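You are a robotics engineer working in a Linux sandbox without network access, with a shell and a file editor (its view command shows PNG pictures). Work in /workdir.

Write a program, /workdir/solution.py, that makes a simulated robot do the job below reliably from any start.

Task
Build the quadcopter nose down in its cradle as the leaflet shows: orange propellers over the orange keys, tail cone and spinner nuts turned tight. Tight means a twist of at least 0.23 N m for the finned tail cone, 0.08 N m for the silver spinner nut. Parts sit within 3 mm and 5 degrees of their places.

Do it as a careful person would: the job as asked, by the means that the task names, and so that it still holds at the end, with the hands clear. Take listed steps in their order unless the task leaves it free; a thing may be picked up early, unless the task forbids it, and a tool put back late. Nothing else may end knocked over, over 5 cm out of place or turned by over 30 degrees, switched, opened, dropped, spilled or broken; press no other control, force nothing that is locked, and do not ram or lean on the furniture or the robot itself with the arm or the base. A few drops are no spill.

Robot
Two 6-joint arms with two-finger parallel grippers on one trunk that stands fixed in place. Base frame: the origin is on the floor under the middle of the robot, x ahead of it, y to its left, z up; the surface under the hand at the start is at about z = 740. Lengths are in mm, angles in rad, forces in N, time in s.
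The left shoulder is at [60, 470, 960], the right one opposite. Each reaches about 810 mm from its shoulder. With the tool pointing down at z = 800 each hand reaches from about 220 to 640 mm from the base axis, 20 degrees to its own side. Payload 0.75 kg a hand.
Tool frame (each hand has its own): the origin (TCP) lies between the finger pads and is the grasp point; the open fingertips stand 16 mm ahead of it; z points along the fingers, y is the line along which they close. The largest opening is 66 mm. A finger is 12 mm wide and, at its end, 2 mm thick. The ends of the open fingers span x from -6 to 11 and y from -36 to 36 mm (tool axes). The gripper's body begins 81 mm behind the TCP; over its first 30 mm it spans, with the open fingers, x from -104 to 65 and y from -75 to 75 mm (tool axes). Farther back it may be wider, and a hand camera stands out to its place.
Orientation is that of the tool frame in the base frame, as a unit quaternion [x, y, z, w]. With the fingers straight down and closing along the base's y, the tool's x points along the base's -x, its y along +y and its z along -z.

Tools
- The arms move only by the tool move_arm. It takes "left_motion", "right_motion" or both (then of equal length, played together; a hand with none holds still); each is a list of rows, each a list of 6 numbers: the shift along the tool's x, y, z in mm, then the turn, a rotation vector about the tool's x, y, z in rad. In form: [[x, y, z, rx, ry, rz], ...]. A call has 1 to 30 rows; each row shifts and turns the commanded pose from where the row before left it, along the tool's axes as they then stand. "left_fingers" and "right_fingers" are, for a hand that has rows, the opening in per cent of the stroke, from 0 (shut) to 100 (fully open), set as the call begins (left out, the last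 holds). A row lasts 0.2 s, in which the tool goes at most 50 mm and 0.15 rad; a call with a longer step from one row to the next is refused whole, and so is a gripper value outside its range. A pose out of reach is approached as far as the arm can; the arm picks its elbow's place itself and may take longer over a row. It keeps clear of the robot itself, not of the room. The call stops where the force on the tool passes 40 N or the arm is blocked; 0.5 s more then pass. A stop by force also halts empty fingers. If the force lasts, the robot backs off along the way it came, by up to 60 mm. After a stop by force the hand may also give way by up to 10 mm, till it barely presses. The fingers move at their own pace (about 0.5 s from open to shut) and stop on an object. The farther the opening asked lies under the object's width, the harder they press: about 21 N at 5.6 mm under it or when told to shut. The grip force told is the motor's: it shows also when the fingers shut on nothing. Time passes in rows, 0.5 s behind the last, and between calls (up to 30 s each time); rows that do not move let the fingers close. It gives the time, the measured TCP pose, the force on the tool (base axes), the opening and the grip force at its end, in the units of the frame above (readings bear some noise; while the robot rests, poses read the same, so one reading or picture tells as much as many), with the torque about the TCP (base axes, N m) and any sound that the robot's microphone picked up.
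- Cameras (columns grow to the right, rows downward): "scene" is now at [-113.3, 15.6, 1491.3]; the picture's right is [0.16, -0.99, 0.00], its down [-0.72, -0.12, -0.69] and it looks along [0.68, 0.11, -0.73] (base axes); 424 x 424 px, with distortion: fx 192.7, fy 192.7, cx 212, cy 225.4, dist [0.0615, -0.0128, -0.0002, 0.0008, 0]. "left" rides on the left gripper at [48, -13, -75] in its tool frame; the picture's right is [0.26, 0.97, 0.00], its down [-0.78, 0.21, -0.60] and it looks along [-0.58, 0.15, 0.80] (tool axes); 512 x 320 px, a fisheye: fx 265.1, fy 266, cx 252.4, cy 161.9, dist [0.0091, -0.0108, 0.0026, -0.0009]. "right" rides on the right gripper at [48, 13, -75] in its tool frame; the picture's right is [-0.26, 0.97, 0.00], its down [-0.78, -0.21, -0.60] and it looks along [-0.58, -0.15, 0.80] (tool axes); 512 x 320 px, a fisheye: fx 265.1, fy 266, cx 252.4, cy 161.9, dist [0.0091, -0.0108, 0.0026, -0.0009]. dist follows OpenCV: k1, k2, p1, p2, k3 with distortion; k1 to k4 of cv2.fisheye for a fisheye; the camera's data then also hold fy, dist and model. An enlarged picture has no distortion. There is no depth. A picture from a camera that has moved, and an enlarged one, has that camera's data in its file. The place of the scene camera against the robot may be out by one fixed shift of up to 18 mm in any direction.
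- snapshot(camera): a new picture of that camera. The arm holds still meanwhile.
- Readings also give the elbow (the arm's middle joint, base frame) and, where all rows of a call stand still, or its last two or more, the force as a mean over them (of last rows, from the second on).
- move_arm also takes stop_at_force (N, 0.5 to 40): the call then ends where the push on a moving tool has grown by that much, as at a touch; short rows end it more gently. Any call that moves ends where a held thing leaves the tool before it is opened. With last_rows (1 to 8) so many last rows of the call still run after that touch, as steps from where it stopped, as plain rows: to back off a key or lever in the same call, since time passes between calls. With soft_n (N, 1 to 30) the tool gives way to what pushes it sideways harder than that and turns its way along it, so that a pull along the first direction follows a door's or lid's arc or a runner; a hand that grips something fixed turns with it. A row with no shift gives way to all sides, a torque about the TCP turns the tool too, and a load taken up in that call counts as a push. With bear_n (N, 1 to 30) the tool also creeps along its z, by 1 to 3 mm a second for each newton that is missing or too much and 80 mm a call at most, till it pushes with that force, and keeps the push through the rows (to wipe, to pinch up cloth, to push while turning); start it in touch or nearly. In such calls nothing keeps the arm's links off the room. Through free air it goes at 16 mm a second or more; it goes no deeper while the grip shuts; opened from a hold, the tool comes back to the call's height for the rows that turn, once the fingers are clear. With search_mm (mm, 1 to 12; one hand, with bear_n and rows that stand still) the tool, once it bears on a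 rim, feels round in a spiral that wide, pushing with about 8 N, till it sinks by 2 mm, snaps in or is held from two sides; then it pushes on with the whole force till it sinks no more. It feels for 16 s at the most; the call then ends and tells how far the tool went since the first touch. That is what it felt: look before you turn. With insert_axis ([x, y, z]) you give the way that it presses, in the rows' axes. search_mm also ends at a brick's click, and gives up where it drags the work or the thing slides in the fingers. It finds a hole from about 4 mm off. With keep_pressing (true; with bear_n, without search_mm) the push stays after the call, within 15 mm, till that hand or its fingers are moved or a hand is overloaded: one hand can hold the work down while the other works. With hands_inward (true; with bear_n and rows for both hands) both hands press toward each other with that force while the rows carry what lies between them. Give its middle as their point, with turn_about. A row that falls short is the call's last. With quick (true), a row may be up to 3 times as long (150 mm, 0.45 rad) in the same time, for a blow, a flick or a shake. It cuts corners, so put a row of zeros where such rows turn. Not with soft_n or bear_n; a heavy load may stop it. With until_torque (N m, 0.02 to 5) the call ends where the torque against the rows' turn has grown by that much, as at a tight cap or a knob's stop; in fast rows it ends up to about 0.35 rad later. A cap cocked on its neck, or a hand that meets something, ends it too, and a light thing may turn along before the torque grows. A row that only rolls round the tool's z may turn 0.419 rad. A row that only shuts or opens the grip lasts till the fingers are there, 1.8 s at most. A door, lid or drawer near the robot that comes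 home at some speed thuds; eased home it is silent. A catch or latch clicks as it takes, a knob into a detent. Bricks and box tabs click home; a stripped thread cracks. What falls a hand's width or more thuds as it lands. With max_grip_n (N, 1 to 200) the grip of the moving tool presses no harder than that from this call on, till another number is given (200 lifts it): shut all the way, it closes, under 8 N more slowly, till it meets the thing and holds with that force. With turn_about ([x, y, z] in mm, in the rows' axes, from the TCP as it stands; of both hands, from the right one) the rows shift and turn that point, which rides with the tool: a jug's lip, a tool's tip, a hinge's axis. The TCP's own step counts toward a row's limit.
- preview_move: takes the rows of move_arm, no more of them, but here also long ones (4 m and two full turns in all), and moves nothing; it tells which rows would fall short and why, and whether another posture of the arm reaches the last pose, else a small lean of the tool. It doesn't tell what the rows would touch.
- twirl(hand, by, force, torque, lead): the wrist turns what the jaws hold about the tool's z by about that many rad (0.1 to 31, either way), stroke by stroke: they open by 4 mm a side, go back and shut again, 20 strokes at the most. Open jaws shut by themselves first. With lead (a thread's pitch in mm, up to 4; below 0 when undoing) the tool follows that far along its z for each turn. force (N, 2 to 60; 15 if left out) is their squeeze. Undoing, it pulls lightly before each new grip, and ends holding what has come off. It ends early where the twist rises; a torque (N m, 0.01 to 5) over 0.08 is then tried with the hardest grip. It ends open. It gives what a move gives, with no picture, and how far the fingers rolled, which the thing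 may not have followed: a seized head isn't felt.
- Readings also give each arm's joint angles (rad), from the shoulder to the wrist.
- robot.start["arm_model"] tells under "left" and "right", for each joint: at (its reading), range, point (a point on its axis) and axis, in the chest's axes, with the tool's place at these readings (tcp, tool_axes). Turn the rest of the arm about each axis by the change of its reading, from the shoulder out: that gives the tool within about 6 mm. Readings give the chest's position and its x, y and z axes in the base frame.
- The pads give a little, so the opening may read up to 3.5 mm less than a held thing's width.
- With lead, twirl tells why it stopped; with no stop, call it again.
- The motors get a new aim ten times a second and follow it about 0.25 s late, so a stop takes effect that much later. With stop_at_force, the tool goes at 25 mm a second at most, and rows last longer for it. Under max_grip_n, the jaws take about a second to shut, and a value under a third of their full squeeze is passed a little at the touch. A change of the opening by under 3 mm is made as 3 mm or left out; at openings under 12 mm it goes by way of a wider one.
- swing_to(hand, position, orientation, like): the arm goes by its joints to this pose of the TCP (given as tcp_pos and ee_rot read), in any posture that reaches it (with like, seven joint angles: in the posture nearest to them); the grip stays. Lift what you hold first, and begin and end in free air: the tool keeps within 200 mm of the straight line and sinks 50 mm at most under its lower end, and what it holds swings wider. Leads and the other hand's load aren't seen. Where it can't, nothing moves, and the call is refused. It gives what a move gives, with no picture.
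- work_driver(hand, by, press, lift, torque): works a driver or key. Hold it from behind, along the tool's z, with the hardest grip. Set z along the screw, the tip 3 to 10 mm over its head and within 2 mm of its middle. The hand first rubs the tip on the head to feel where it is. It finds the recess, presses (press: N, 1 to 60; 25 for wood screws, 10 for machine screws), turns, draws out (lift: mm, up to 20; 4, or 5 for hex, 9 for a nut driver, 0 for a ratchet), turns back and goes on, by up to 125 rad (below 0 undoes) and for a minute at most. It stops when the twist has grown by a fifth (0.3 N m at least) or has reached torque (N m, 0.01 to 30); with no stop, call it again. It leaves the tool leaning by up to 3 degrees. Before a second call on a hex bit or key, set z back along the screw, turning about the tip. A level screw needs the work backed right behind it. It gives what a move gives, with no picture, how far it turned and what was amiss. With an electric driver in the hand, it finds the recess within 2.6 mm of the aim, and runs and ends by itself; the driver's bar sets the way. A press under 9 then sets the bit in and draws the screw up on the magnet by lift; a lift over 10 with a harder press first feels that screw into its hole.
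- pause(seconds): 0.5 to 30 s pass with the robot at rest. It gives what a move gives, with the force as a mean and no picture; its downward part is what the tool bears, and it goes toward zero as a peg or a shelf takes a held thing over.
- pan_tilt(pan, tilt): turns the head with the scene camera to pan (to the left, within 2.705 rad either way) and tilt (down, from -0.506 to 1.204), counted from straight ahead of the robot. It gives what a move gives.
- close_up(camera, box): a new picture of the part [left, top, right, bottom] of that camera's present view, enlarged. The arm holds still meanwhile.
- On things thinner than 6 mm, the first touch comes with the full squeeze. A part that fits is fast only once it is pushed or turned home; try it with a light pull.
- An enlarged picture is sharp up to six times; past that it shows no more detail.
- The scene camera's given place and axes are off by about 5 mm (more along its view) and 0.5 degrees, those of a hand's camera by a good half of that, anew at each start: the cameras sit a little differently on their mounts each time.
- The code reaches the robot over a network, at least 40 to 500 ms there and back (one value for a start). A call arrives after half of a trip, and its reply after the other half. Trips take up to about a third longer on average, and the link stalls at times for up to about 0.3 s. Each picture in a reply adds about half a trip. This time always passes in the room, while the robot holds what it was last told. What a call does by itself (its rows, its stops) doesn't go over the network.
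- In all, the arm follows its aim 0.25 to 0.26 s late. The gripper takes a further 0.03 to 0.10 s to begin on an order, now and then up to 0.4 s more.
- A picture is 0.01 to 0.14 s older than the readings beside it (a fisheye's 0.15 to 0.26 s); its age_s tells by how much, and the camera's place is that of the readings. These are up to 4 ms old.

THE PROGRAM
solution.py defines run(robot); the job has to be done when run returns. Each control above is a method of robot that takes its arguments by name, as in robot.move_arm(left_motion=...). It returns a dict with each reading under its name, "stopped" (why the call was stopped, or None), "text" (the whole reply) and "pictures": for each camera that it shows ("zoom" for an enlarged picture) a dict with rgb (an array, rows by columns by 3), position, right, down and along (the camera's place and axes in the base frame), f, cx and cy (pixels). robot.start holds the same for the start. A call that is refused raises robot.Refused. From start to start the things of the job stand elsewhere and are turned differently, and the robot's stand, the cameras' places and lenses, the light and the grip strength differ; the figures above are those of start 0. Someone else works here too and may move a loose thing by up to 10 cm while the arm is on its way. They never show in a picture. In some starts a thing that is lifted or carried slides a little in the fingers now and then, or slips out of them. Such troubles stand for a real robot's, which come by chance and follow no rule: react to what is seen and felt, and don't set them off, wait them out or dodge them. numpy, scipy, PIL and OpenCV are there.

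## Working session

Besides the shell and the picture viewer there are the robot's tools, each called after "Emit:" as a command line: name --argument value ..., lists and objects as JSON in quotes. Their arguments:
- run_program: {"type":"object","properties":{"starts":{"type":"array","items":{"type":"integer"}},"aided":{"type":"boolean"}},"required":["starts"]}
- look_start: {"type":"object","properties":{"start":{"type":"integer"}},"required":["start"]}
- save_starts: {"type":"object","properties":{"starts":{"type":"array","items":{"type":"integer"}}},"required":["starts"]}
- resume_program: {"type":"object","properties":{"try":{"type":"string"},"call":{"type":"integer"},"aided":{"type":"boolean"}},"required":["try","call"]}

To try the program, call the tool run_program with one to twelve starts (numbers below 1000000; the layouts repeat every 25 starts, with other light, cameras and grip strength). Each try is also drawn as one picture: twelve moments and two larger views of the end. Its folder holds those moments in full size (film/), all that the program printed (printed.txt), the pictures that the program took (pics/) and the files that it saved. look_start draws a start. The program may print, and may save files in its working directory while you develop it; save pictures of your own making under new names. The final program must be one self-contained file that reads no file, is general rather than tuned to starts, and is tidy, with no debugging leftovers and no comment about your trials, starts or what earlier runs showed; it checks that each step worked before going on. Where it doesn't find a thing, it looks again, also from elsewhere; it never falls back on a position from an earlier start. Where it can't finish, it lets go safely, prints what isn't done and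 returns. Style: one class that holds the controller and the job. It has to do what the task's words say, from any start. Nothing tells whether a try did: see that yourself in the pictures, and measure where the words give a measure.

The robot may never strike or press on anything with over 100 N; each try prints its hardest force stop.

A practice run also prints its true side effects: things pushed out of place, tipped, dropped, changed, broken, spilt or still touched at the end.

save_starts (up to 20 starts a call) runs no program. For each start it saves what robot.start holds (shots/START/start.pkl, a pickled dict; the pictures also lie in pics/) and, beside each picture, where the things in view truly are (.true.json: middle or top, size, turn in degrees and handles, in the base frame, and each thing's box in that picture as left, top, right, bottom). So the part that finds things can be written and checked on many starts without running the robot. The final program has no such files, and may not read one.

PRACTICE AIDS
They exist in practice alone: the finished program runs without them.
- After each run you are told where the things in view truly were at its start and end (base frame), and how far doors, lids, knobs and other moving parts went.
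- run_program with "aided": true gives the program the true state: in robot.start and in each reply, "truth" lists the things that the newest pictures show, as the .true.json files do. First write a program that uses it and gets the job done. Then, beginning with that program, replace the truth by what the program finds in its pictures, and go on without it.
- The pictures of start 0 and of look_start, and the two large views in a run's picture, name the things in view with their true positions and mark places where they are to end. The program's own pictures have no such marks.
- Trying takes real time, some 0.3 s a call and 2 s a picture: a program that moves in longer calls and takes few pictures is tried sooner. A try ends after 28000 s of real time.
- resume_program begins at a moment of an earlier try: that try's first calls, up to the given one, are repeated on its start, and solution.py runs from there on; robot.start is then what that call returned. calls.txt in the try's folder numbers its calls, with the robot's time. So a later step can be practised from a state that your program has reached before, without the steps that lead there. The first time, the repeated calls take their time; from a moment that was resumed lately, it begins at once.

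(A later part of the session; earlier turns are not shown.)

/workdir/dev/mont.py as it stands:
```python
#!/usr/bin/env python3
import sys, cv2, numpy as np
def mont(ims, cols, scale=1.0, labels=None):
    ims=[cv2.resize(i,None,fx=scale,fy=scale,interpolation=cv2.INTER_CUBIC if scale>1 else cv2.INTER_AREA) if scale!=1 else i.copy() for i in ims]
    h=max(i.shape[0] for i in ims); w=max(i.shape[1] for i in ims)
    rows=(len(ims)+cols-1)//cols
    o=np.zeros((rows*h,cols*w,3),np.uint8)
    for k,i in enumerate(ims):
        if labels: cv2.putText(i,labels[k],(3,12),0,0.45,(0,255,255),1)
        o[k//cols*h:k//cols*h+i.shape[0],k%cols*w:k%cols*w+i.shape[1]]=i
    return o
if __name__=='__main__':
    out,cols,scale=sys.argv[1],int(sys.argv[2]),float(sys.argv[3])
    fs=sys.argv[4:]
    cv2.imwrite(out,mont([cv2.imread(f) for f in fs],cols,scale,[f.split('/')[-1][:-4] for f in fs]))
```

```bash
cd /workdir; grep -v -e " fit " -e "stroke" -e "mark" -e "TEXT stops so far" runs/050_start17/log.txt | tail -150 | cut -c1-220
```

```text
[2761s cpu241 c2233]    lower left 1.7 lag 7.4
[2761s cpu242 c2238] sunk nut [-0.04 -0.07  5.13] rot [0.35 1.87 3.61] [0.4, 1.8, 10.9] 14.1
[2777s cpu243 c2248] gauge True nut [-0.16  0.28  5.17] rot [  0.52  -0.32 -34.83]
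[2777s cpu243 c2248] arc left (10, 0, 0) [515.  357.5 445. ] 36.32832383715798 2.448457467680019
[3014s cpu246 c2333] feel [-0.    0.26  0.09  0.04] idle [0.06 0.09 0.1  0.07]
[3029s cpu247 c2341] gauge True nut [0.19 0.14 0.13] rot [-0.01  0.34  0.09]
[3029s cpu247 c2341] CHECKPOINT s15 534 MB
[3029s cpu247 c2341] SEAT 6 nut [325.72  57.36 937.93]
[3029s cpu247 c2341] SETBACK RuntimeError('no nut is found') choose:2664 < install:2703 < install:81 < advance:2786
[3029s cpu247 c2341] CHECKPOINT t9 534 MB
[3039s cpu249 c2356]   scan 989 ~nut 0.48
[3047s cpu251 c2359]   scan 990 ~nut 0.19
[3052s cpu251 c2362]   scan 991 
[3058s cpu252 c2367]   scan 992 
[3063s cpu252 c2370]   scan 993 
[3067s cpu253 c2375]   scan 994 ~nut 0.29
[3071s cpu255 c2378]   scan 995 ~nut 0.37
[3075s cpu256 c2383]   scan 996 ~nut 0.34
[3080s cpu257 c2386]   scan 997 
[3084s cpu257 c2391]   scan 998 
[3087s cpu259 c2394]   scan 999 ~nut 0.47
[3094s cpu260 c2399]   scan 1000 ~nut 0.13
[3099s cpu261 c2402]   scan 1001 ~nut 0.30
[3108s cpu262 c2408]   scan 1002 
[3113s cpu263 c2413]   scan 1003 ~nut 0.30
[3122s cpu263 c2417]   scan 1004 ~nut 0.20
[3127s cpu265 c2420]   scan 1005 ~nut 0.36
[3127s cpu265 c2420] SEAT 6 nut [325.72  57.36 937.93]
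[3127s cpu265 c2420] SETBACK RuntimeError('no nut is found') choose:2664 < install:2703 < install:81 < advance:2786
[3127s cpu265 c2420] CHECKPOINT t10 534 MB
[3131s cpu267 c2433]   scan 1006 ~nut 0.45
[3139s cpu269 c2438]   scan 1007 ~nut 0.14
[3148s cpu269 c2443]   scan 1008 
[3154s cpu271 c2448]   scan 1009 ~nut 0.26
[3159s cpu272 c2451]   scan 1010 ~nut 0.13
[3167s cpu272 c2457]   scan 1011 
[3172s cpu273 c2460]   scan 1012 ~nut 0.31
[3177s cpu274 c2465]   scan 1013 ~nut 0.26
[3181s cpu275 c2468]   scan 1014 
[3185s cpu276 c2473]   scan 1015 ~nut 0.07
[3190s cpu277 c2478]   scan 1016 ~nut 0.33
[3194s cpu278 c2481]   scan 1017 ~nut 0.29
[3198s cpu279 c2484]   scan 1018 ~nut 0.15
[3201s cpu280 c2487]   scan 1019 ~nut 0.22
[3206s cpu280 c2492]   scan 1020 
[3211s cpu281 c2497]   scan 1021 ~nut 0.15
[3215s cpu282 c2500]   scan 1022 ~nut 0.12
[3215s cpu282 c2500] SEAT 6 nut [325.72  57.36 937.93]
[3215s cpu282 c2500] SETBACK RuntimeError('no nut is found') choose:2664 < install:2703 < install:81 < advance:2786
[3215s cpu282 c2500] CHECKPOINT t11 534 MB
[3222s cpu284 c2514]   scan 1023 ~nut 0.46
[3230s cpu286 c2517]   scan 1024 ~nut 0.30
[3238s cpu286 c2522]   scan 1025 
[3244s cpu288 c2527]   scan 1026 ~nut 0.11
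[3248s cpu288 c2530]   scan 1027 ~nut 0.13
[3252s cpu289 c2535]   scan 1028 ~nut 0.32
[3258s cpu291 c2538]   scan 1029 ~nut 0.35
[3264s cpu292 c2543]   scan 1030 ~nut 0.23
[3270s cpu293 c2548]   scan 1031 
[3274s cpu293 c2553]   scan 1032 ~nut 0.41
[3279s cpu295 c2556]   scan 1033 ~nut 0.33
[3285s cpu296 c2561]   scan 1034 ~nut 0.30
[3290s cpu297 c2564]   scan 1035 ~nut 0.32
[3296s cpu297 c2569]   scan 1036 
[3301s cpu297 c2572]   scan 1037 
[3304s cpu298 c2577]   scan 1038 
[3308s cpu299 c2582]   scan 1039 
[3308s cpu299 c2582] SEAT 6 nut [325.72  57.36 937.93]
[3308s cpu299 c2582] SETBACK RuntimeError('no nut is found') choose:2664 < install:2703 < install:81 < advance:2786
[3308s cpu299 c2582] CHECKPOINT t12 534 MB
[3315s cpu301 c2596]   scan 1040 ~nut 0.46
[3322s cpu303 c2599]   scan 1041 ~nut 0.22
[3327s cpu303 c2602]   scan 1042 
[3332s cpu304 c2607]   scan 1043 
[3337s cpu305 c2612]   scan 1044 ~nut 0.05
[3342s cpu306 c2617]   scan 1045 ~nut 0.37
[3346s cpu307 c2620]   scan 1046 ~nut 0.33
[3351s cpu308 c2625]   scan 1047 ~nut 0.23
[3355s cpu310 c2628]   scan 1048 ~nut 0.46
[3360s cpu310 c2633]   scan 1049 
[3363s cpu311 c2638]   scan 1050 ~nut 0.27
[3367s cpu312 c2641]   scan 1051 
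[3371s cpu313 c2646]   scan 1052 
[3375s cpu314 c2649]   scan 1053 ~nut 0.27
[3380s cpu315 c2652]   scan 1054 ~nut 0.12
[3386s cpu315 c2657]   scan 1055 
[3390s cpu316 c2660]   scan 1056 ~nut 0.34
[3390s cpu316 c2660] SEAT 6 nut [325.72  57.36 937.93]
[3390s cpu316 c2660] SETBACK RuntimeError('no nut is found') choose:2664 < install:2703 < install:81 < advance:2786
[3390s cpu316 c2660] CHECKPOINT t13 534 MB
[3398s cpu319 c2674]   scan 1057 nut 0.53
[3407s cpu321 c2677]   scan 1059 ~nut 0.23
[3407s cpu323 c2679]   scan 1060 ~nut 0.32
[3414s cpu324 c2682]   scan 1062 ~nut 0.26
[3414s cpu326 c2684]   scan 1063 ~nut 0.12
[3427s cpu327 c2688]   scan 1064 ~nut 0.08
[3433s cpu328 c2691]   scan 1065 
[3437s cpu329 c2696]   scan 1066 ~nut 0.02
[3441s cpu329 c2701]   scan 1067 ~nut 0.20
[3448s cpu330 c2705]   scan 1068 ~nut 0.29
[3452s cpu331 c2708]   scan 1069 ~nut 0.33
[3458s cpu332 c2713]   scan 1070 ~nut 0.28
[3465s cpu333 c2716]   scan 1071 
[3471s cpu335 c2719]   scan 1072 ~nut 0.26
[3475s cpu336 c2724]   scan 1073 
[3479s cpu337 c2729]   scan 1074 ~nut 0.24
[3485s cpu338 c2734]   scan 1075 ~nut 0.25
[3490s cpu339 c2739]   scan 1076 
[3493s cpu339 c2742]   scan 1077 
[3497s cpu340 c2747]   scan 1078 
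[3500s cpu341 c2750]   scan 1079 ~nut 0.38
[3500s cpu341 c2750] SEAT 6 nut [325.72  57.36 937.93]
[3500s cpu341 c2750] SETBACK RuntimeError('no nut is found') choose:2664 < install:2703 < install:81 < advance:2786
[3500s cpu341 c2750] CHECKPOINT t14 534 MB
Traceback (most recent call last):
  File "/workdir/dev/built.py", line 2773, in attempt
    return task()
  File "/workdir/dev/built.py", line 2786, in advance
    self.install(seat)
    ~~~~~~~~~~~~^^^^^^
  File "/workdir/dev/harness.py", line 81, in install
    super().install(seat); s.checkpoint(f's{sum(x.done for x in s.seats)}')
    ~~~~~~~~~~~~~~~^^^^^^
  File "/workdir/dev/built.py", line 2703, in install
    thing = self.choose(seat)
  File "/workdir/dev/built.py", line 2664, in choose
    raise Setback(f"no {seat.kind} is found")
RuntimeError: no nut is found

During handling of the above exception, another exception occurred:

Traceback (most recent call last):
  File "/workdir/dev/harness.py", line 111, in run
    try: f(robot,box)
         ~^^^^^^^^^^^
  File "solution.py", line 5, in run
    b=Dev(robot); box.append(b); b.in_row=5; b.most=14; b.limit=5500; b.build()
                                                                      ~~~~~~~^^
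  File "/workdir/dev/built.py", line 2805, in build
    self.attempt(self.advance)
    ~~~~~~~~~~~~^^^^^^^^^^^^^^
  File "/workdir/dev/built.py", line 2776, in attempt
    self.troubled(error)  # DEV
    ~~~~~~~~~~~~~^^^^^^^
  File "/workdir/dev/harness.py", line 79, in troubled
    if s.ntr>getattr(s,'most',25) or s.setbacks>=getattr(s,'in_row',9): raise Stop('stop')
                                                                        ^^^^^^^^^^^^^^^^^^
harness.Stop: stop

[3500s cpu341 c2750] CHECKPOINT fail 534 MB
```

```bash
cd /workdir; grep -v -e "stroke" -e "mark" -e "TEXT stops so far" -e " scan " runs/050_start17/log.txt | awk '/c12[0-9][0-9]\]|c13[0-9][0-9]\]|c14[0-9][0-9]\]|c15[0-2][0-9]\]/' | cut -c1-200 | head -190
```

```text
[1664s cpu122 c1200]   fit 552 right nut q0.73 n111 d0.0/-0.2 r0.7
[1689s cpu122 c1209]   fit 553 right wing q0.80 n323 d0.3/-1.1 r0.7
[1689s cpu122 c1210]   fit 554 right nut q0.78 n111 d0.5/0.4 r0.8
[1714s cpu122 c1223]   fit 555 right wing q0.77 n327 d0.7/-2.1 r1.2
[1714s cpu122 c1224]   fit 556 right nut q0.83 n114 d0.4/0.8 r0.7
[1741s cpu122 c1239] feel [0.19 0.17 0.03 0.05] idle [0.03 0.06 0.06 0.06]
[1747s cpu122 c1243]   fit 557 right nut q0.78 n117 d0.9/0.3 r0.3
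[1747s cpu123 c1244]   fit 558 right wing q0.75 n256 d0.2/-0.6 r1.0
[1752s cpu123 c1246]   fit 559 right nut q0.65 n79 d0.5/0.5 r0.3
[1752s cpu123 c1247]   fit 560 right wing q0.57 n264 d0.5/-1.0 r0.3
[1752s cpu123 c1247] gauge True nut [-0.2  -0.01  0.31] rot [-0.52 -0.03  0.08]
[1752s cpu123 c1247] CHECKPOINT s14 469 MB
[1752s cpu123 c1247] SEAT 6 nut [336.93  53.16 950.82]
[1758s cpu124 c1249]   fit 561 right nut q0.71 n119 d1.5/0.9 r2.1
[1760s cpu124 c1251]   fit 562 right nut q0.71 n122 d0.6/-0.5 r1.3
[1760s cpu124 c1251] pick_for nut [ inf 1.42] [0.01 0.05] [ inf 1.73]
[1768s cpu124 c1254]   fit 563 right nut q0.82 n83 d0.4/-0.9 r0.5
[1770s cpu124 c1256]   fit 564 right nut q0.82 n104 d0.4/-0.6 r0.6
[1772s cpu124 c1258] grip nut width 16 14.4 [ 0.64  0.03  1.26 -0.14  0.26 -0.02]
[1774s cpu124 c1260]   fit 565 right nut q0.81 n74 d1.2/-0.8 r1.1
[1774s cpu124 c1260] fetch right 0.24543104952852055 False
[1786s cpu124 c1263]   fit 566 right nut q0.81 n74 d0.1/-0.7 r0.4
[1786s cpu125 c1264]   fit 567 left wing q0.73 n287 d1.9/1.3 r1.2
[1786s cpu125 c1265]   fit 568 right wing q0.82 n267 d1.3/0.4 r0.3
[1786s cpu125 c1266]   fit 569 right nut q0.82 n75 d0.0/-0.4 r0.1
[1786s cpu125 c1267]   fit 570 scene wing q0.81 n136 d0.4/-0.2 r0.3
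[1786s cpu125 c1268] lined nut [ 4.1   0.49 30.98] rot [-0.62  0.66  0.31] [3.4, 7.5, 1.0] 14.4
[1788s cpu125 c1270]   fit 571 left wing q0.77 n281 d0.8/-0.6 r0.1
[1788s cpu125 c1271]   fit 572 right nut q0.82 n75 d0.0/-0.4 r0.3
[1788s cpu125 c1272]   fit 573 right wing q0.82 n250 d0.5/0.5 r0.1
[1788s cpu125 c1274]   fit 574 scene wing q0.84 n120 d0.0/0.1 r0.1
[1791s cpu125 c1275]    land nut [-0.14  0.07 12.69] rot [ 0.37  0.32 -0.1 ] [2.0, 4.1, 0.1] 14.4
[1795s cpu125 c1279]    lower left 4.4 lag 7.5
[1795s cpu125 c1280]   fit 575 left wing q0.76 n259 d0.9/-0.1 r0.5
[1795s cpu125 c1281]   fit 576 right nut q0.81 n75 d0.1/-0.4 r0.2
[1795s cpu125 c1282]   fit 577 right wing q0.83 n264 d0.3/0.6 r0.4
[1795s cpu126 c1284]   fit 578 scene wing q0.87 n102 d0.1/-0.5 r0.1
[1795s cpu126 c1284] sunk nut [-1.75  2.2   7.57] rot [0.76 1.59 0.62] [2.6, 5.7, 4.5] 14.4
[1798s cpu126 c1286]   fit 579 left wing q0.75 n272 d0.6/-0.8 r1.1
[1798s cpu126 c1287]   fit 580 right nut q0.83 n75 d0.0/-0.2 r0.3
[1798s cpu126 c1288]   fit 581 right wing q0.83 n252 d0.5/0.4 r0.2
[1798s cpu126 c1290]   fit 582 scene wing q0.84 n119 d0.0/0.0 r0.2
[1800s cpu126 c1292]   fit 583 left wing q0.75 n281 d1.1/-0.9 r0.2
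[1800s cpu126 c1293]   fit 584 right nut q0.81 n75 d0.0/-0.2 r0.1
[1800s cpu126 c1294]   fit 585 right wing q0.83 n248 d0.2/0.4 r0.1
[1800s cpu126 c1296]   fit 586 scene wing q0.84 n117 d0.1/0.1 r0.1
[1802s cpu126 c1297]    land nut [-0.42  0.3  10.37] rot [0.32 0.2  0.09] [0.3, -1.1, -0.2] 14.4
[1806s cpu126 c1301]    lower left 3.1 lag 7.1
[1806s cpu126 c1302]   fit 587 left wing q0.74 n270 d2.0/-0.8 r1.1
[1806s cpu126 c1303]   fit 588 right nut q0.76 n68 d0.2/-0.7 r7.2
[1806s cpu127 c1304]   fit 589 right wing q0.86 n269 d0.6/1.1 r0.1
[1806s cpu127 c1306]   fit 590 scene wing q0.85 n101 d0.1/-0.5 r0.2
[1806s cpu127 c1306] sunk nut [-2.69  2.29  8.18] rot [-6.22 -2.25  0.57] [-0.1, 0.6, 8.4] 14.1
[1809s cpu127 c1308]   fit 591 left wing q0.77 n261 d1.7/-0.5 r1.1
[1809s cpu127 c1309]   fit 592 right nut q0.72 n68 d0.0/0.1 r0.3
[1809s cpu127 c1310]   fit 593 right wing q0.86 n242 d0.5/-0.1 r0.4
[1809s cpu127 c1312]   fit 594 scene wing q0.83 n108 d0.2/-0.5 r0.2
[1812s cpu127 c1314]   fit 595 left wing q0.75 n283 d0.7/-0.7 r0.2
[1812s cpu127 c1315]   fit 596 right nut q0.78 n68 d0.0/-0.0 r0.5
[1812s cpu127 c1316]   fit 597 right wing q0.81 n303 d0.3/0.8 r0.1
[1812s cpu127 c1317]   fit 598 scene wing q0.80 n106 d0.1/-0.6 r0.1
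[1815s cpu127 c1318]    land nut [-1.77 -0.07 12.76] rot [ 0.18  0.38 -0.06] [0.2, 0.3, 2.5] 14.1
[1817s cpu127 c1320]    land nut [-1.38  0.41 14.44] rot [ 0.18  0.29 -0.21] [0.1, 1.0, 1.6] 14.1
[1819s cpu127 c1322]    land nut [ 0.04  0.17 11.52] rot [-0.04  0.12  0.02] [1.1, 2.8, 1.4] 14.1
[1823s cpu127 c1326]    lower left 4.9 lag 8.2
[1823s cpu127 c1327]   fit 599 left wing q0.73 n268 d2.7/-0.4 r1.4
[1823s cpu128 c1328]   fit 600 right nut q0.74 n68 d0.0/-0.1 r0.3
[1823s cpu128 c1329]   fit 601 right wing q0.83 n301 d0.8/0.4 r0.3
[1823s cpu128 c1330]   fit 602 scene wing q0.80 n94 d0.2/-0.7 r0.1
[1823s cpu128 c1330] sunk nut [-0.55  3.58  8.71] rot [0.26 1.75 2.  ] [0.1, 3.2, 7.8] 14.1
[1825s cpu128 c1332]   fit 603 left wing q0.75 n266 d2.3/-0.9 r2.2
[1825s cpu128 c1333]   fit 604 right nut q0.75 n67 d0.0/-0.0 r5.5
[1825s cpu128 c1334]   fit 605 right wing q0.83 n292 d0.3/0.3 r0.6
[1825s cpu128 c1335]   fit 606 scene wing q0.79 n90 d0.2/-0.3 r0.2
[1829s cpu128 c1337]   fit 607 left wing q0.75 n284 d0.7/-0.7 r0.2
[1829s cpu128 c1338]   fit 608 right nut q0.77 n61 d0.1/0.5 r0.9
[1829s cpu128 c1339]   fit 609 right wing q0.82 n289 d0.0/0.3 r0.1
[1829s cpu128 c1340]   fit 610 scene wing q0.81 n82 d0.2/0.2 r0.1
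[1831s cpu128 c1341]    land nut [-1.1  -0.01 16.43] rot [ 0.14  0.46 -0.39] [2.2, 3.0, 0.9] 14.1
[1833s cpu128 c1343]    land nut [-0.29  0.04 12.53] rot [0.06 0.2  0.18] [0.7, 0.2, 0.5] 14.1
[1835s cpu128 c1345]    land nut [0.37 0.55 9.  ] rot [-0.18 -0.36  0.03] [-1.5, -3.1, 0.8] 14.1
[1838s cpu129 c1348]    lower left 5.4 lag 7.4
[1838s cpu129 c1349]   fit 611 left wing q0.73 n268 d2.3/0.1 r1.6
[1838s cpu129 c1350]   fit 612 right nut q0.79 n61 d0.1/0.3 r0.2
[1838s cpu129 c1351]   fit 613 right wing q0.81 n289 d0.5/0.0 r0.4
[1838s cpu129 c1352]   fit 614 scene wing q0.84 n56 d0.3/-0.0 r0.1
[1838s cpu129 c1352] sunk nut [-0.48  2.31  8.97] rot [0.13 1.01 2.25] [-0.6, 1.1, 8.4] 14.1
[1840s cpu129 c1354]   fit 615 left wing q0.76 n265 d2.4/-0.8 r2.4
[1840s cpu129 c1355]   fit 616 right nut q0.77 n60 d0.0/0.0 r0.3
[1840s cpu129 c1356]   fit 617 right wing q0.82 n308 d0.5/0.3 r0.5
[1840s cpu129 c1357]   fit 618 scene wing q0.79 n62 d0.6/1.2 r0.2
[1842s cpu129 c1359]   fit 619 left wing q0.76 n280 d0.2/-0.5 r0.2
[1842s cpu129 c1360]   fit 620 right nut q0.76 n60 d0.1/0.2 r0.1
[1842s cpu130 c1361]   fit 621 right wing q0.81 n288 d0.3/0.4 r0.1
[1842s cpu130 c1362]   fit 622 scene wing q0.80 n78 d0.3/1.0 r0.0
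[1845s cpu130 c1363]    land nut [ 0.73 -1.45 10.89] rot [0.23 0.12 0.06] [2.5, 3.7, 0.8] 14.1
[1849s cpu130 c1367]    lower left 3.9 lag 7.7
[1849s cpu130 c1368]   fit 623 left wing q0.75 n265 d1.7/-0.2 r0.8
[1849s cpu130 c1369]   fit 624 right nut q0.76 n60 d0.0/0.1 r0.2
[1849s cpu130 c1370]   fit 625 right wing q0.80 n303 d1.2/-0.4 r0.7
[1849s cpu130 c1371]   fit 626 scene wing q0.77 n25 d0.2/-0.1 r0.1
[1849s cpu130 c1371] sunk nut [-0.48 -0.57  6.6 ] rot [0.43 0.79 1.85] [0.9, 2.1, 5.2] 14.1
[1851s cpu130 c1373]   fit 627 left wing q0.75 n270 d1.0/-0.4 r1.4
[1851s cpu130 c1374]   fit 628 right nut q0.73 n61 d0.0/-0.0 r0.1
[1851s cpu130 c1375]   fit 629 right wing q0.79 n301 d0.2/0.1 r0.1
[1851s cpu131 c1376]   fit 630 scene wing q0.79 n57 d0.3/0.4 r0.2
[1854s cpu131 c1378]   fit 631 left wing q0.76 n285 d0.7/-0.4 r0.2
[1854s cpu131 c1379]   fit 632 right nut q0.80 n61 d0.1/0.2 r0.1
[1854s cpu131 c1380]   fit 633 right wing q0.80 n289 d0.4/0.6 r0.1
[1854s cpu131 c1381]   fit 634 scene wing q0.83 n80 d0.1/-0.1 r0.1
[1856s cpu131 c1382]    land nut [-0.43 -0.31 15.34] rot [ 0.48  0.28 -0.01] [0.1, 0.4, 0.0] 14.1
[1858s cpu131 c1384]    land nut [-0.62 -2.   12.22] rot [0.01 0.13 0.07] [1.4, 1.9, 0.3] 14.1
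[1860s cpu131 c1386]    land nut [ 0.04 -0.69 11.87] rot [-0.23 -0.08 -0.12] [0.5, -0.4, 0.8] 14.1
[1864s cpu131 c1390]    lower left 3.0 lag 7.2
[1864s cpu131 c1391]   fit 635 left wing q0.74 n265 d2.4/0.5 r1.8
[1864s cpu131 c1392]   fit 636 right nut q0.78 n65 d0.2/-0.5 r0.4
[1864s cpu131 c1393]   fit 637 right wing q0.78 n303 d0.8/-0.4 r0.4
[1864s cpu131 c1394] sunk nut [-0.29 -0.41  6.17] rot [0.04 0.55 2.58] [-1.6, 0.9, 9.3] 14.1
[1867s cpu131 c1396]   fit 638 left wing q0.77 n265 d3.3/-1.3 r4.0
[1867s cpu132 c1397]   fit 639 right nut q0.77 n65 d0.2/-0.5 r0.3
[1867s cpu132 c1398]   fit 640 right wing q0.80 n303 d0.7/0.4 r0.6
[1867s cpu132 c1399]   fit 641 scene wing q0.76 n41 d0.5/0.5 r0.2
[1869s cpu132 c1401]   fit 642 left wing q0.73 n252 d3.1/1.8 r0.5
[1869s cpu132 c1402]   fit 643 right nut q0.84 n63 d0.3/-0.2 r0.1
[1869s cpu132 c1403]   fit 644 right wing q0.79 n294 d2.9/-0.3 r0.5
[1869s cpu132 c1404]   fit 645 scene wing q0.55 n81 d0.1/0.8 r0.2
[1871s cpu132 c1405]    land nut [ 0.36  1.14 13.46] rot [ 0.14  0.39 -0.18] [2.4, 4.6, 0.0] 14.1
[1873s cpu132 c1407]    land nut [ 1.41  0.86 12.18] rot [ 0.07 -0.28  0.16] [-0.4, -0.3, 1.4] 14.1
[1875s cpu132 c1409]    land nut [-0.46 -1.5  11.3 ] rot [-0.05  0.23  0.51] [0.2, -0.1, 1.1] 14.1
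[1878s cpu132 c1411]    land nut [ 0.76 -0.35 10.42] rot [ 0.03 -0.1  -0.05] [1.5, 4.2, 0.0] 14.1
[1882s cpu132 c1415]    lower left 4.3 lag 8.1
[1882s cpu132 c1416]   fit 646 left wing q0.76 n269 d1.9/0.0 r1.3
[1882s cpu132 c1417]   fit 647 right nut q0.78 n66 d0.3/-0.3 r0.3
[1882s cpu133 c1418]   fit 648 right wing q0.81 n296 d0.5/0.3 r0.5
[1882s cpu133 c1419]   fit 649 scene wing q0.73 n31 d0.2/0.2 r0.2
[1882s cpu133 c1419] sunk nut [-0.33 -0.93  6.91] rot [0.68 0.28 1.79] [0.6, 3.9, 4.8] 14.1
[1884s cpu133 c1421]   fit 650 left wing q0.76 n270 d5.0/-1.4 r5.3
[1884s cpu133 c1422]   fit 651 right nut q0.79 n64 d0.3/-0.4 r0.1
[1884s cpu133 c1423]   fit 652 right wing q0.82 n300 d0.8/-0.0 r0.8
[1884s cpu133 c1424]   fit 653 scene wing q0.75 n52 d0.4/0.1 r0.5
[1887s cpu133 c1426]   fit 654 left wing q0.55 n294 d0.9/1.1 r0.3
[1887s cpu133 c1427]   fit 655 right nut q0.81 n64 d0.3/-0.1 r0.0
[1887s cpu134 c1428]   fit 656 right wing q0.28 n295 d0.2/-0.2 r0.2
[1887s cpu134 c1429]   fit 657 scene wing q0.38 n92 d0.2/0.6 r0.1
[1890s cpu134 c1430]    land nut [ 0.31  1.22 11.76] rot [ 0.07  0.13 -0.01] [-0.6, 0.6, 1.8] 14.1
[1892s cpu134 c1432]    land nut [-0.36  1.05 13.23] rot [ 0.07 -0.01  0.05] [0.1, -0.2, 1.2] 14.1
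[1896s cpu134 c1436]    lower left 3.9 lag 6.8
[1896s cpu134 c1437]   fit 658 left wing q0.70 n296 d6.5/0.1 r5.5
[1896s cpu134 c1438]   fit 659 right nut q0.79 n65 d0.3/-0.1 r0.1
[1896s cpu134 c1439]   fit 660 right wing q0.82 n284 d0.6/0.3 r0.3
[1896s cpu134 c1440]   fit 661 scene wing q0.84 n64 d0.2/0.4 r0.1
[1896s cpu134 c1440] sunk nut [3.19 2.41 8.79] rot [-0.32  1.88  6.29] [-1.0, 2.0, 10.0] 14.1
[1899s cpu134 c1442]   fit 662 left wing q0.75 n277 d1.2/-0.9 r1.9
[1899s cpu135 c1443]   fit 663 right nut q0.78 n64 d0.3/-0.2 r0.1
[1899s cpu135 c1444]   fit 664 right wing q0.84 n301 d0.3/0.2 r0.4
[1899s cpu135 c1445]   fit 665 scene wing q0.83 n83 d0.5/0.4 r0.2
[1901s cpu135 c1447]   fit 666 left wing q0.76 n286 d0.5/-0.4 r0.1
[1901s cpu135 c1448]   fit 667 right nut q0.85 n66 d0.3/-0.1 r0.1
[1901s cpu135 c1449]   fit 668 right wing q0.81 n290 d0.3/0.5 r0.1
[1901s cpu135 c1450]   fit 669 scene wing q0.83 n85 d0.4/0.8 r0.1
[1904s cpu135 c1451]    land nut [ 0.48  0.92 12.77] rot [ 0.22  0.2  -0.14] [0.5, 0.2, 1.0] 14.1
[1906s cpu135 c1453]    land nut [ 0.37  0.46 13.45] rot [ 0.25  0.09 -0.14] [0.0, -1.9, 0.7] 14.1
[1910s cpu135 c1457]    lower left 3.9 lag 6.9
[1910s cpu135 c1458]   fit 670 left wing q0.73 n272 d3.3/0.4 r2.3
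[1910s cpu135 c1459]   fit 671 right nut q0.79 n62 d0.2/-0.1 r0.2
[1910s cpu136 c1460]   fit 672 right wing q0.80 n298 d0.6/0.1 r0.5
[1910s cpu136 c1461]   fit 673 scene wing q0.86 n46 d0.4/0.4 r0.1
[1910s cpu136 c1461] sunk nut [-0.29 -0.92  7.02] rot [0.26 0.64 3.41] [-1.0, 2.0, 7.1] 14.1
[1913s cpu136 c1463]   fit 674 left wing q0.75 n268 d3.2/-1.9 r4.7
[1913s cpu136 c1464]   fit 675 right nut q0.79 n63 d0.2/-0.2 r0.2
[1913s cpu136 c1465]   fit 676 right wing q0.81 n301 d0.3/-0.2 r1.0
[1913s cpu136 c1466]   fit 677 scene wing q0.81 n60 d0.5/0.6 r0.2
[1915s cpu136 c1468]   fit 678 left wing q0.40 n242 d5.6/3.2 r0.4
[1915s cpu136 c1469]   fit 679 right nut q0.83 n65 d0.3/-0.2 r0.2
[1915s cpu136 c1470]   fit 680 right wing q0.75 n302 d1.2/0.4 r0.5
[1915s cpu137 c1471]   fit 681 scene wing q0.33 n82 d0.1/0.3 r0.1
[1917s cpu137 c1472]    land nut [ 0.32  1.35 11.18] rot [-0.03 -0.31 -0.01] [3.7, 5.5, -1.4] 14.1
[1919s cpu137 c1474]    land nut [ 0.89  0.69 11.07] rot [-0.06  0.08 -0.17] [3.9, 5.6, -1.6] 14.1
[1922s cpu137 c1476]    land nut [ 0.9   1.26 11.24] rot [-0.03 -0.17 -0.09] [0.3, -1.5, -0.3] 14.1
[1924s cpu137 c1478]    land nut [ 1.5   1.12 11.35] rot [0.08 0.13 0.1 ] [4.0, 6.5, -2.3] 14.1
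[1926s cpu137 c1480]    lower left 8.0 lag 7.3
[1926s cpu137 c1481]   fit 682 left wing q0.75 n273 d3.0/-0.7 r2.2
[1926s cpu137 c1482]   fit 683 right nut q0.83 n64 d0.4/-0.0 r0.2
[1926s cpu137 c1483]   fit 684 right wing q0.80 n301 d0.9/0.1 r0.7
[1926s cpu137 c1484]   fit 685 scene wing q0.76 n46 d0.4/0.7 r0.2
[1926s cpu137 c1484] sunk nut [-0.3  -0.81  7.03] rot [ 2.05 -0.63  1.98] [3.9, 4.2, 1.2] 14.1
[1928s cpu137 c1486]   fit 686 left wing q0.78 n273 d3.7/-1.9 r4.6
[1928s cpu137 c1487]   fit 687 right nut q0.86 n65 d0.4/0.0 r0.1
[1928s cpu137 c1488]   fit 688 right wing q0.82 n297 d0.9/-0.2 r1.1
[1928s cpu137 c1489]   fit 689 scene wing q0.80 n58 d0.6/0.6 r0.4
```

```bash
cd /workdir; grep -v -e "stroke" -e "mark" -e "TEXT stops so far"  runs/050_start17/log.txt | awk '/c1489\]/{p=1} p' | cut -c1-260 | head -50; cd dev; export OPENBLAS_NUM_THREADS=1; cat fits.py | head -40; python3 fits.py 50:17 4 0.8 567-590
```

```text
[1928s cpu137 c1489]   fit 689 scene wing q0.80 n58 d0.6/0.6 r0.4
[1928s cpu137 c1489] SETBACK RuntimeError('the nut does not go in') enter:2306 < fit:2347 < install:2706 < install:81 < advance:2786
[1928s cpu137 c1489] CHECKPOINT t6 469 MB
[1940s cpu137 c1495]   fit 690 scene nut q0.75 n34 d0.5/8.5 r0.3
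[1940s cpu140 c1507]   scan 691 nut 0.52
[1950s cpu140 c1509]   fit 692 right nut q0.51 n81 d3.0/1.8 r7.7
[1950s cpu141 c1510]   scan 693 
[1950s cpu142 c1512]   scan 694 
[1958s cpu142 c1514]   fit 695 right nut q0.55 n97 d2.6/3.8 r18.4
[1958s cpu142 c1515]   scan 696 
[1958s cpu144 c1517]   scan 697 ~nut 0.35
[1969s cpu145 c1521]   scan 698 ~nut 0.09
[1976s cpu146 c1524]   scan 699 
[1983s cpu147 c1527]   scan 700 ~nut 0.14
[1986s cpu148 c1530]   scan 701 ~nut 0.18
[1990s cpu149 c1535]   scan 702 ~nut 0.30
[1996s cpu150 c1540]   scan 703 ~nut 0.37
[2000s cpu151 c1545]   scan 704 
[2003s cpu152 c1548]   scan 705 ~nut 0.33
[2007s cpu153 c1553]   scan 706 ~nut 0.28
[2011s cpu155 c1558]   scan 707 ~nut 0.28
[2019s cpu156 c1564]   scan 708 ~nut 0.36
[2024s cpu157 c1567]   scan 709 ~nut 0.30
[2029s cpu158 c1572]   scan 710 ~nut 0.00
[2037s cpu158 c1576]   scan 711 
[2041s cpu160 c1581]   scan 712 ~nut 0.42
[2045s cpu160 c1586]   scan 713 
[2045s cpu160 c1586] SEAT 6 nut [340.73  43.06 950.9 ]
[2051s cpu161 c1588]   fit 714 right nut q0.75 n111 d1.1/0.2 r0.7
[2051s cpu161 c1588] pick_for nut [2.44 1.26] [0.01 0.07] [3.54 1.79]
[2061s cpu161 c1591]   fit 715 right nut q0.92 n74 d0.5/-0.2 r1.7
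[2062s cpu161 c1593]   fit 716 right nut q0.90 n76 d0.3/0.0 r1.0
[2065s cpu161 c1596] grip nut width 16 14.8 [ 0.16 -0.14  0.59  0.05  0.14  0.28]
[2067s cpu162 c1598]   fit 717 right nut q0.83 n74 d1.5/-0.2 r1.3
[2067s cpu162 c1598] fetch right 0.36963419789650537 False
[2073s cpu162 c1600]   fit 718 right nut q0.82 n73 d0.0/-0.4 r0.9
[2073s cpu162 c1601]   fit 719 right wing q0.67 n52 d5.5/-0.1 r4.5
[2073s cpu162 c1602]   fit 720 right nut q0.79 n74 d0.1/-0.2 r0.3
[2073s cpu162 c1603]   fit 721 scene wing q0.73 n137 d1.3/0.1 r0.4
[2073s cpu162 c1604] lined nut [-2.44 -7.82 30.44] rot [1.67 0.12 5.  ] [-4.5, -5.4, -1.8] 14.8
[2076s cpu162 c1606]   fit 722 right nut q0.77 n72 d0.0/-0.2 r0.2
[2076s cpu162 c1609]   fit 723 scene wing q0.76 n117 d0.9/-1.5 r0.7
[2079s cpu162 c1610]    land nut [-0.38  2.3  18.72] rot [ 0.02 -0.94  0.38] [4.0, 5.7, 5.3] 14.8
[2081s cpu162 c1612]    land nut [ 0.41  3.14 18.69] rot [ 0.35 -0.59  0.11] [2.2, 5.5, 6.0] 14.4
[2083s cpu162 c1614]    land nut [-0.64  2.64 18.24] rot [ 0.7  -0.61  0.09] [2.5, 4.7, 4.5] 14.4
[2086s cpu162 c1616]    land nut [-0.37  3.32 17.94] rot [ 0.41 -0.48  0.3 ] [2.0, 4.6, 6.3] 14.4
[2088s cpu162 c1618]    lower left 14.8 lag 10.7
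[2088s cpu163 c1619]   fit 724 right nut q0.79 n67 d0.1/-0.4 r0.5
[2088s cpu163 c1621]   fit 725 scene wing q0.75 n119 d4.1/0.1 r2.9
[2088s cpu163 c1621] sunk nut [ 0.08 -0.91 20.76] rot [ 2.82 -0.6   2.68] [-0.9, 2.5, 10.1] 14.4
import sys,glob,cv2
from mont import mont
d=glob.glob(f'/workdir/runs/{int(sys.argv[1].split(":")[0]):03d}_start{(sys.argv[1].split(":")+["*"])[1]}')[0]
ix=[]
for a in sys.argv[4:]:
    p=list(map(int,a.split('-'))); ix+=range(p[0],p[-1]+1)
cv2.imwrite('/workdir/v/a.png',mont([cv2.resize(cv2.imread(f'{d}/fits/{i}.jpg'),(512,512)) for i in ix],int(sys.argv[2]),float(sys.argv[3])))
```

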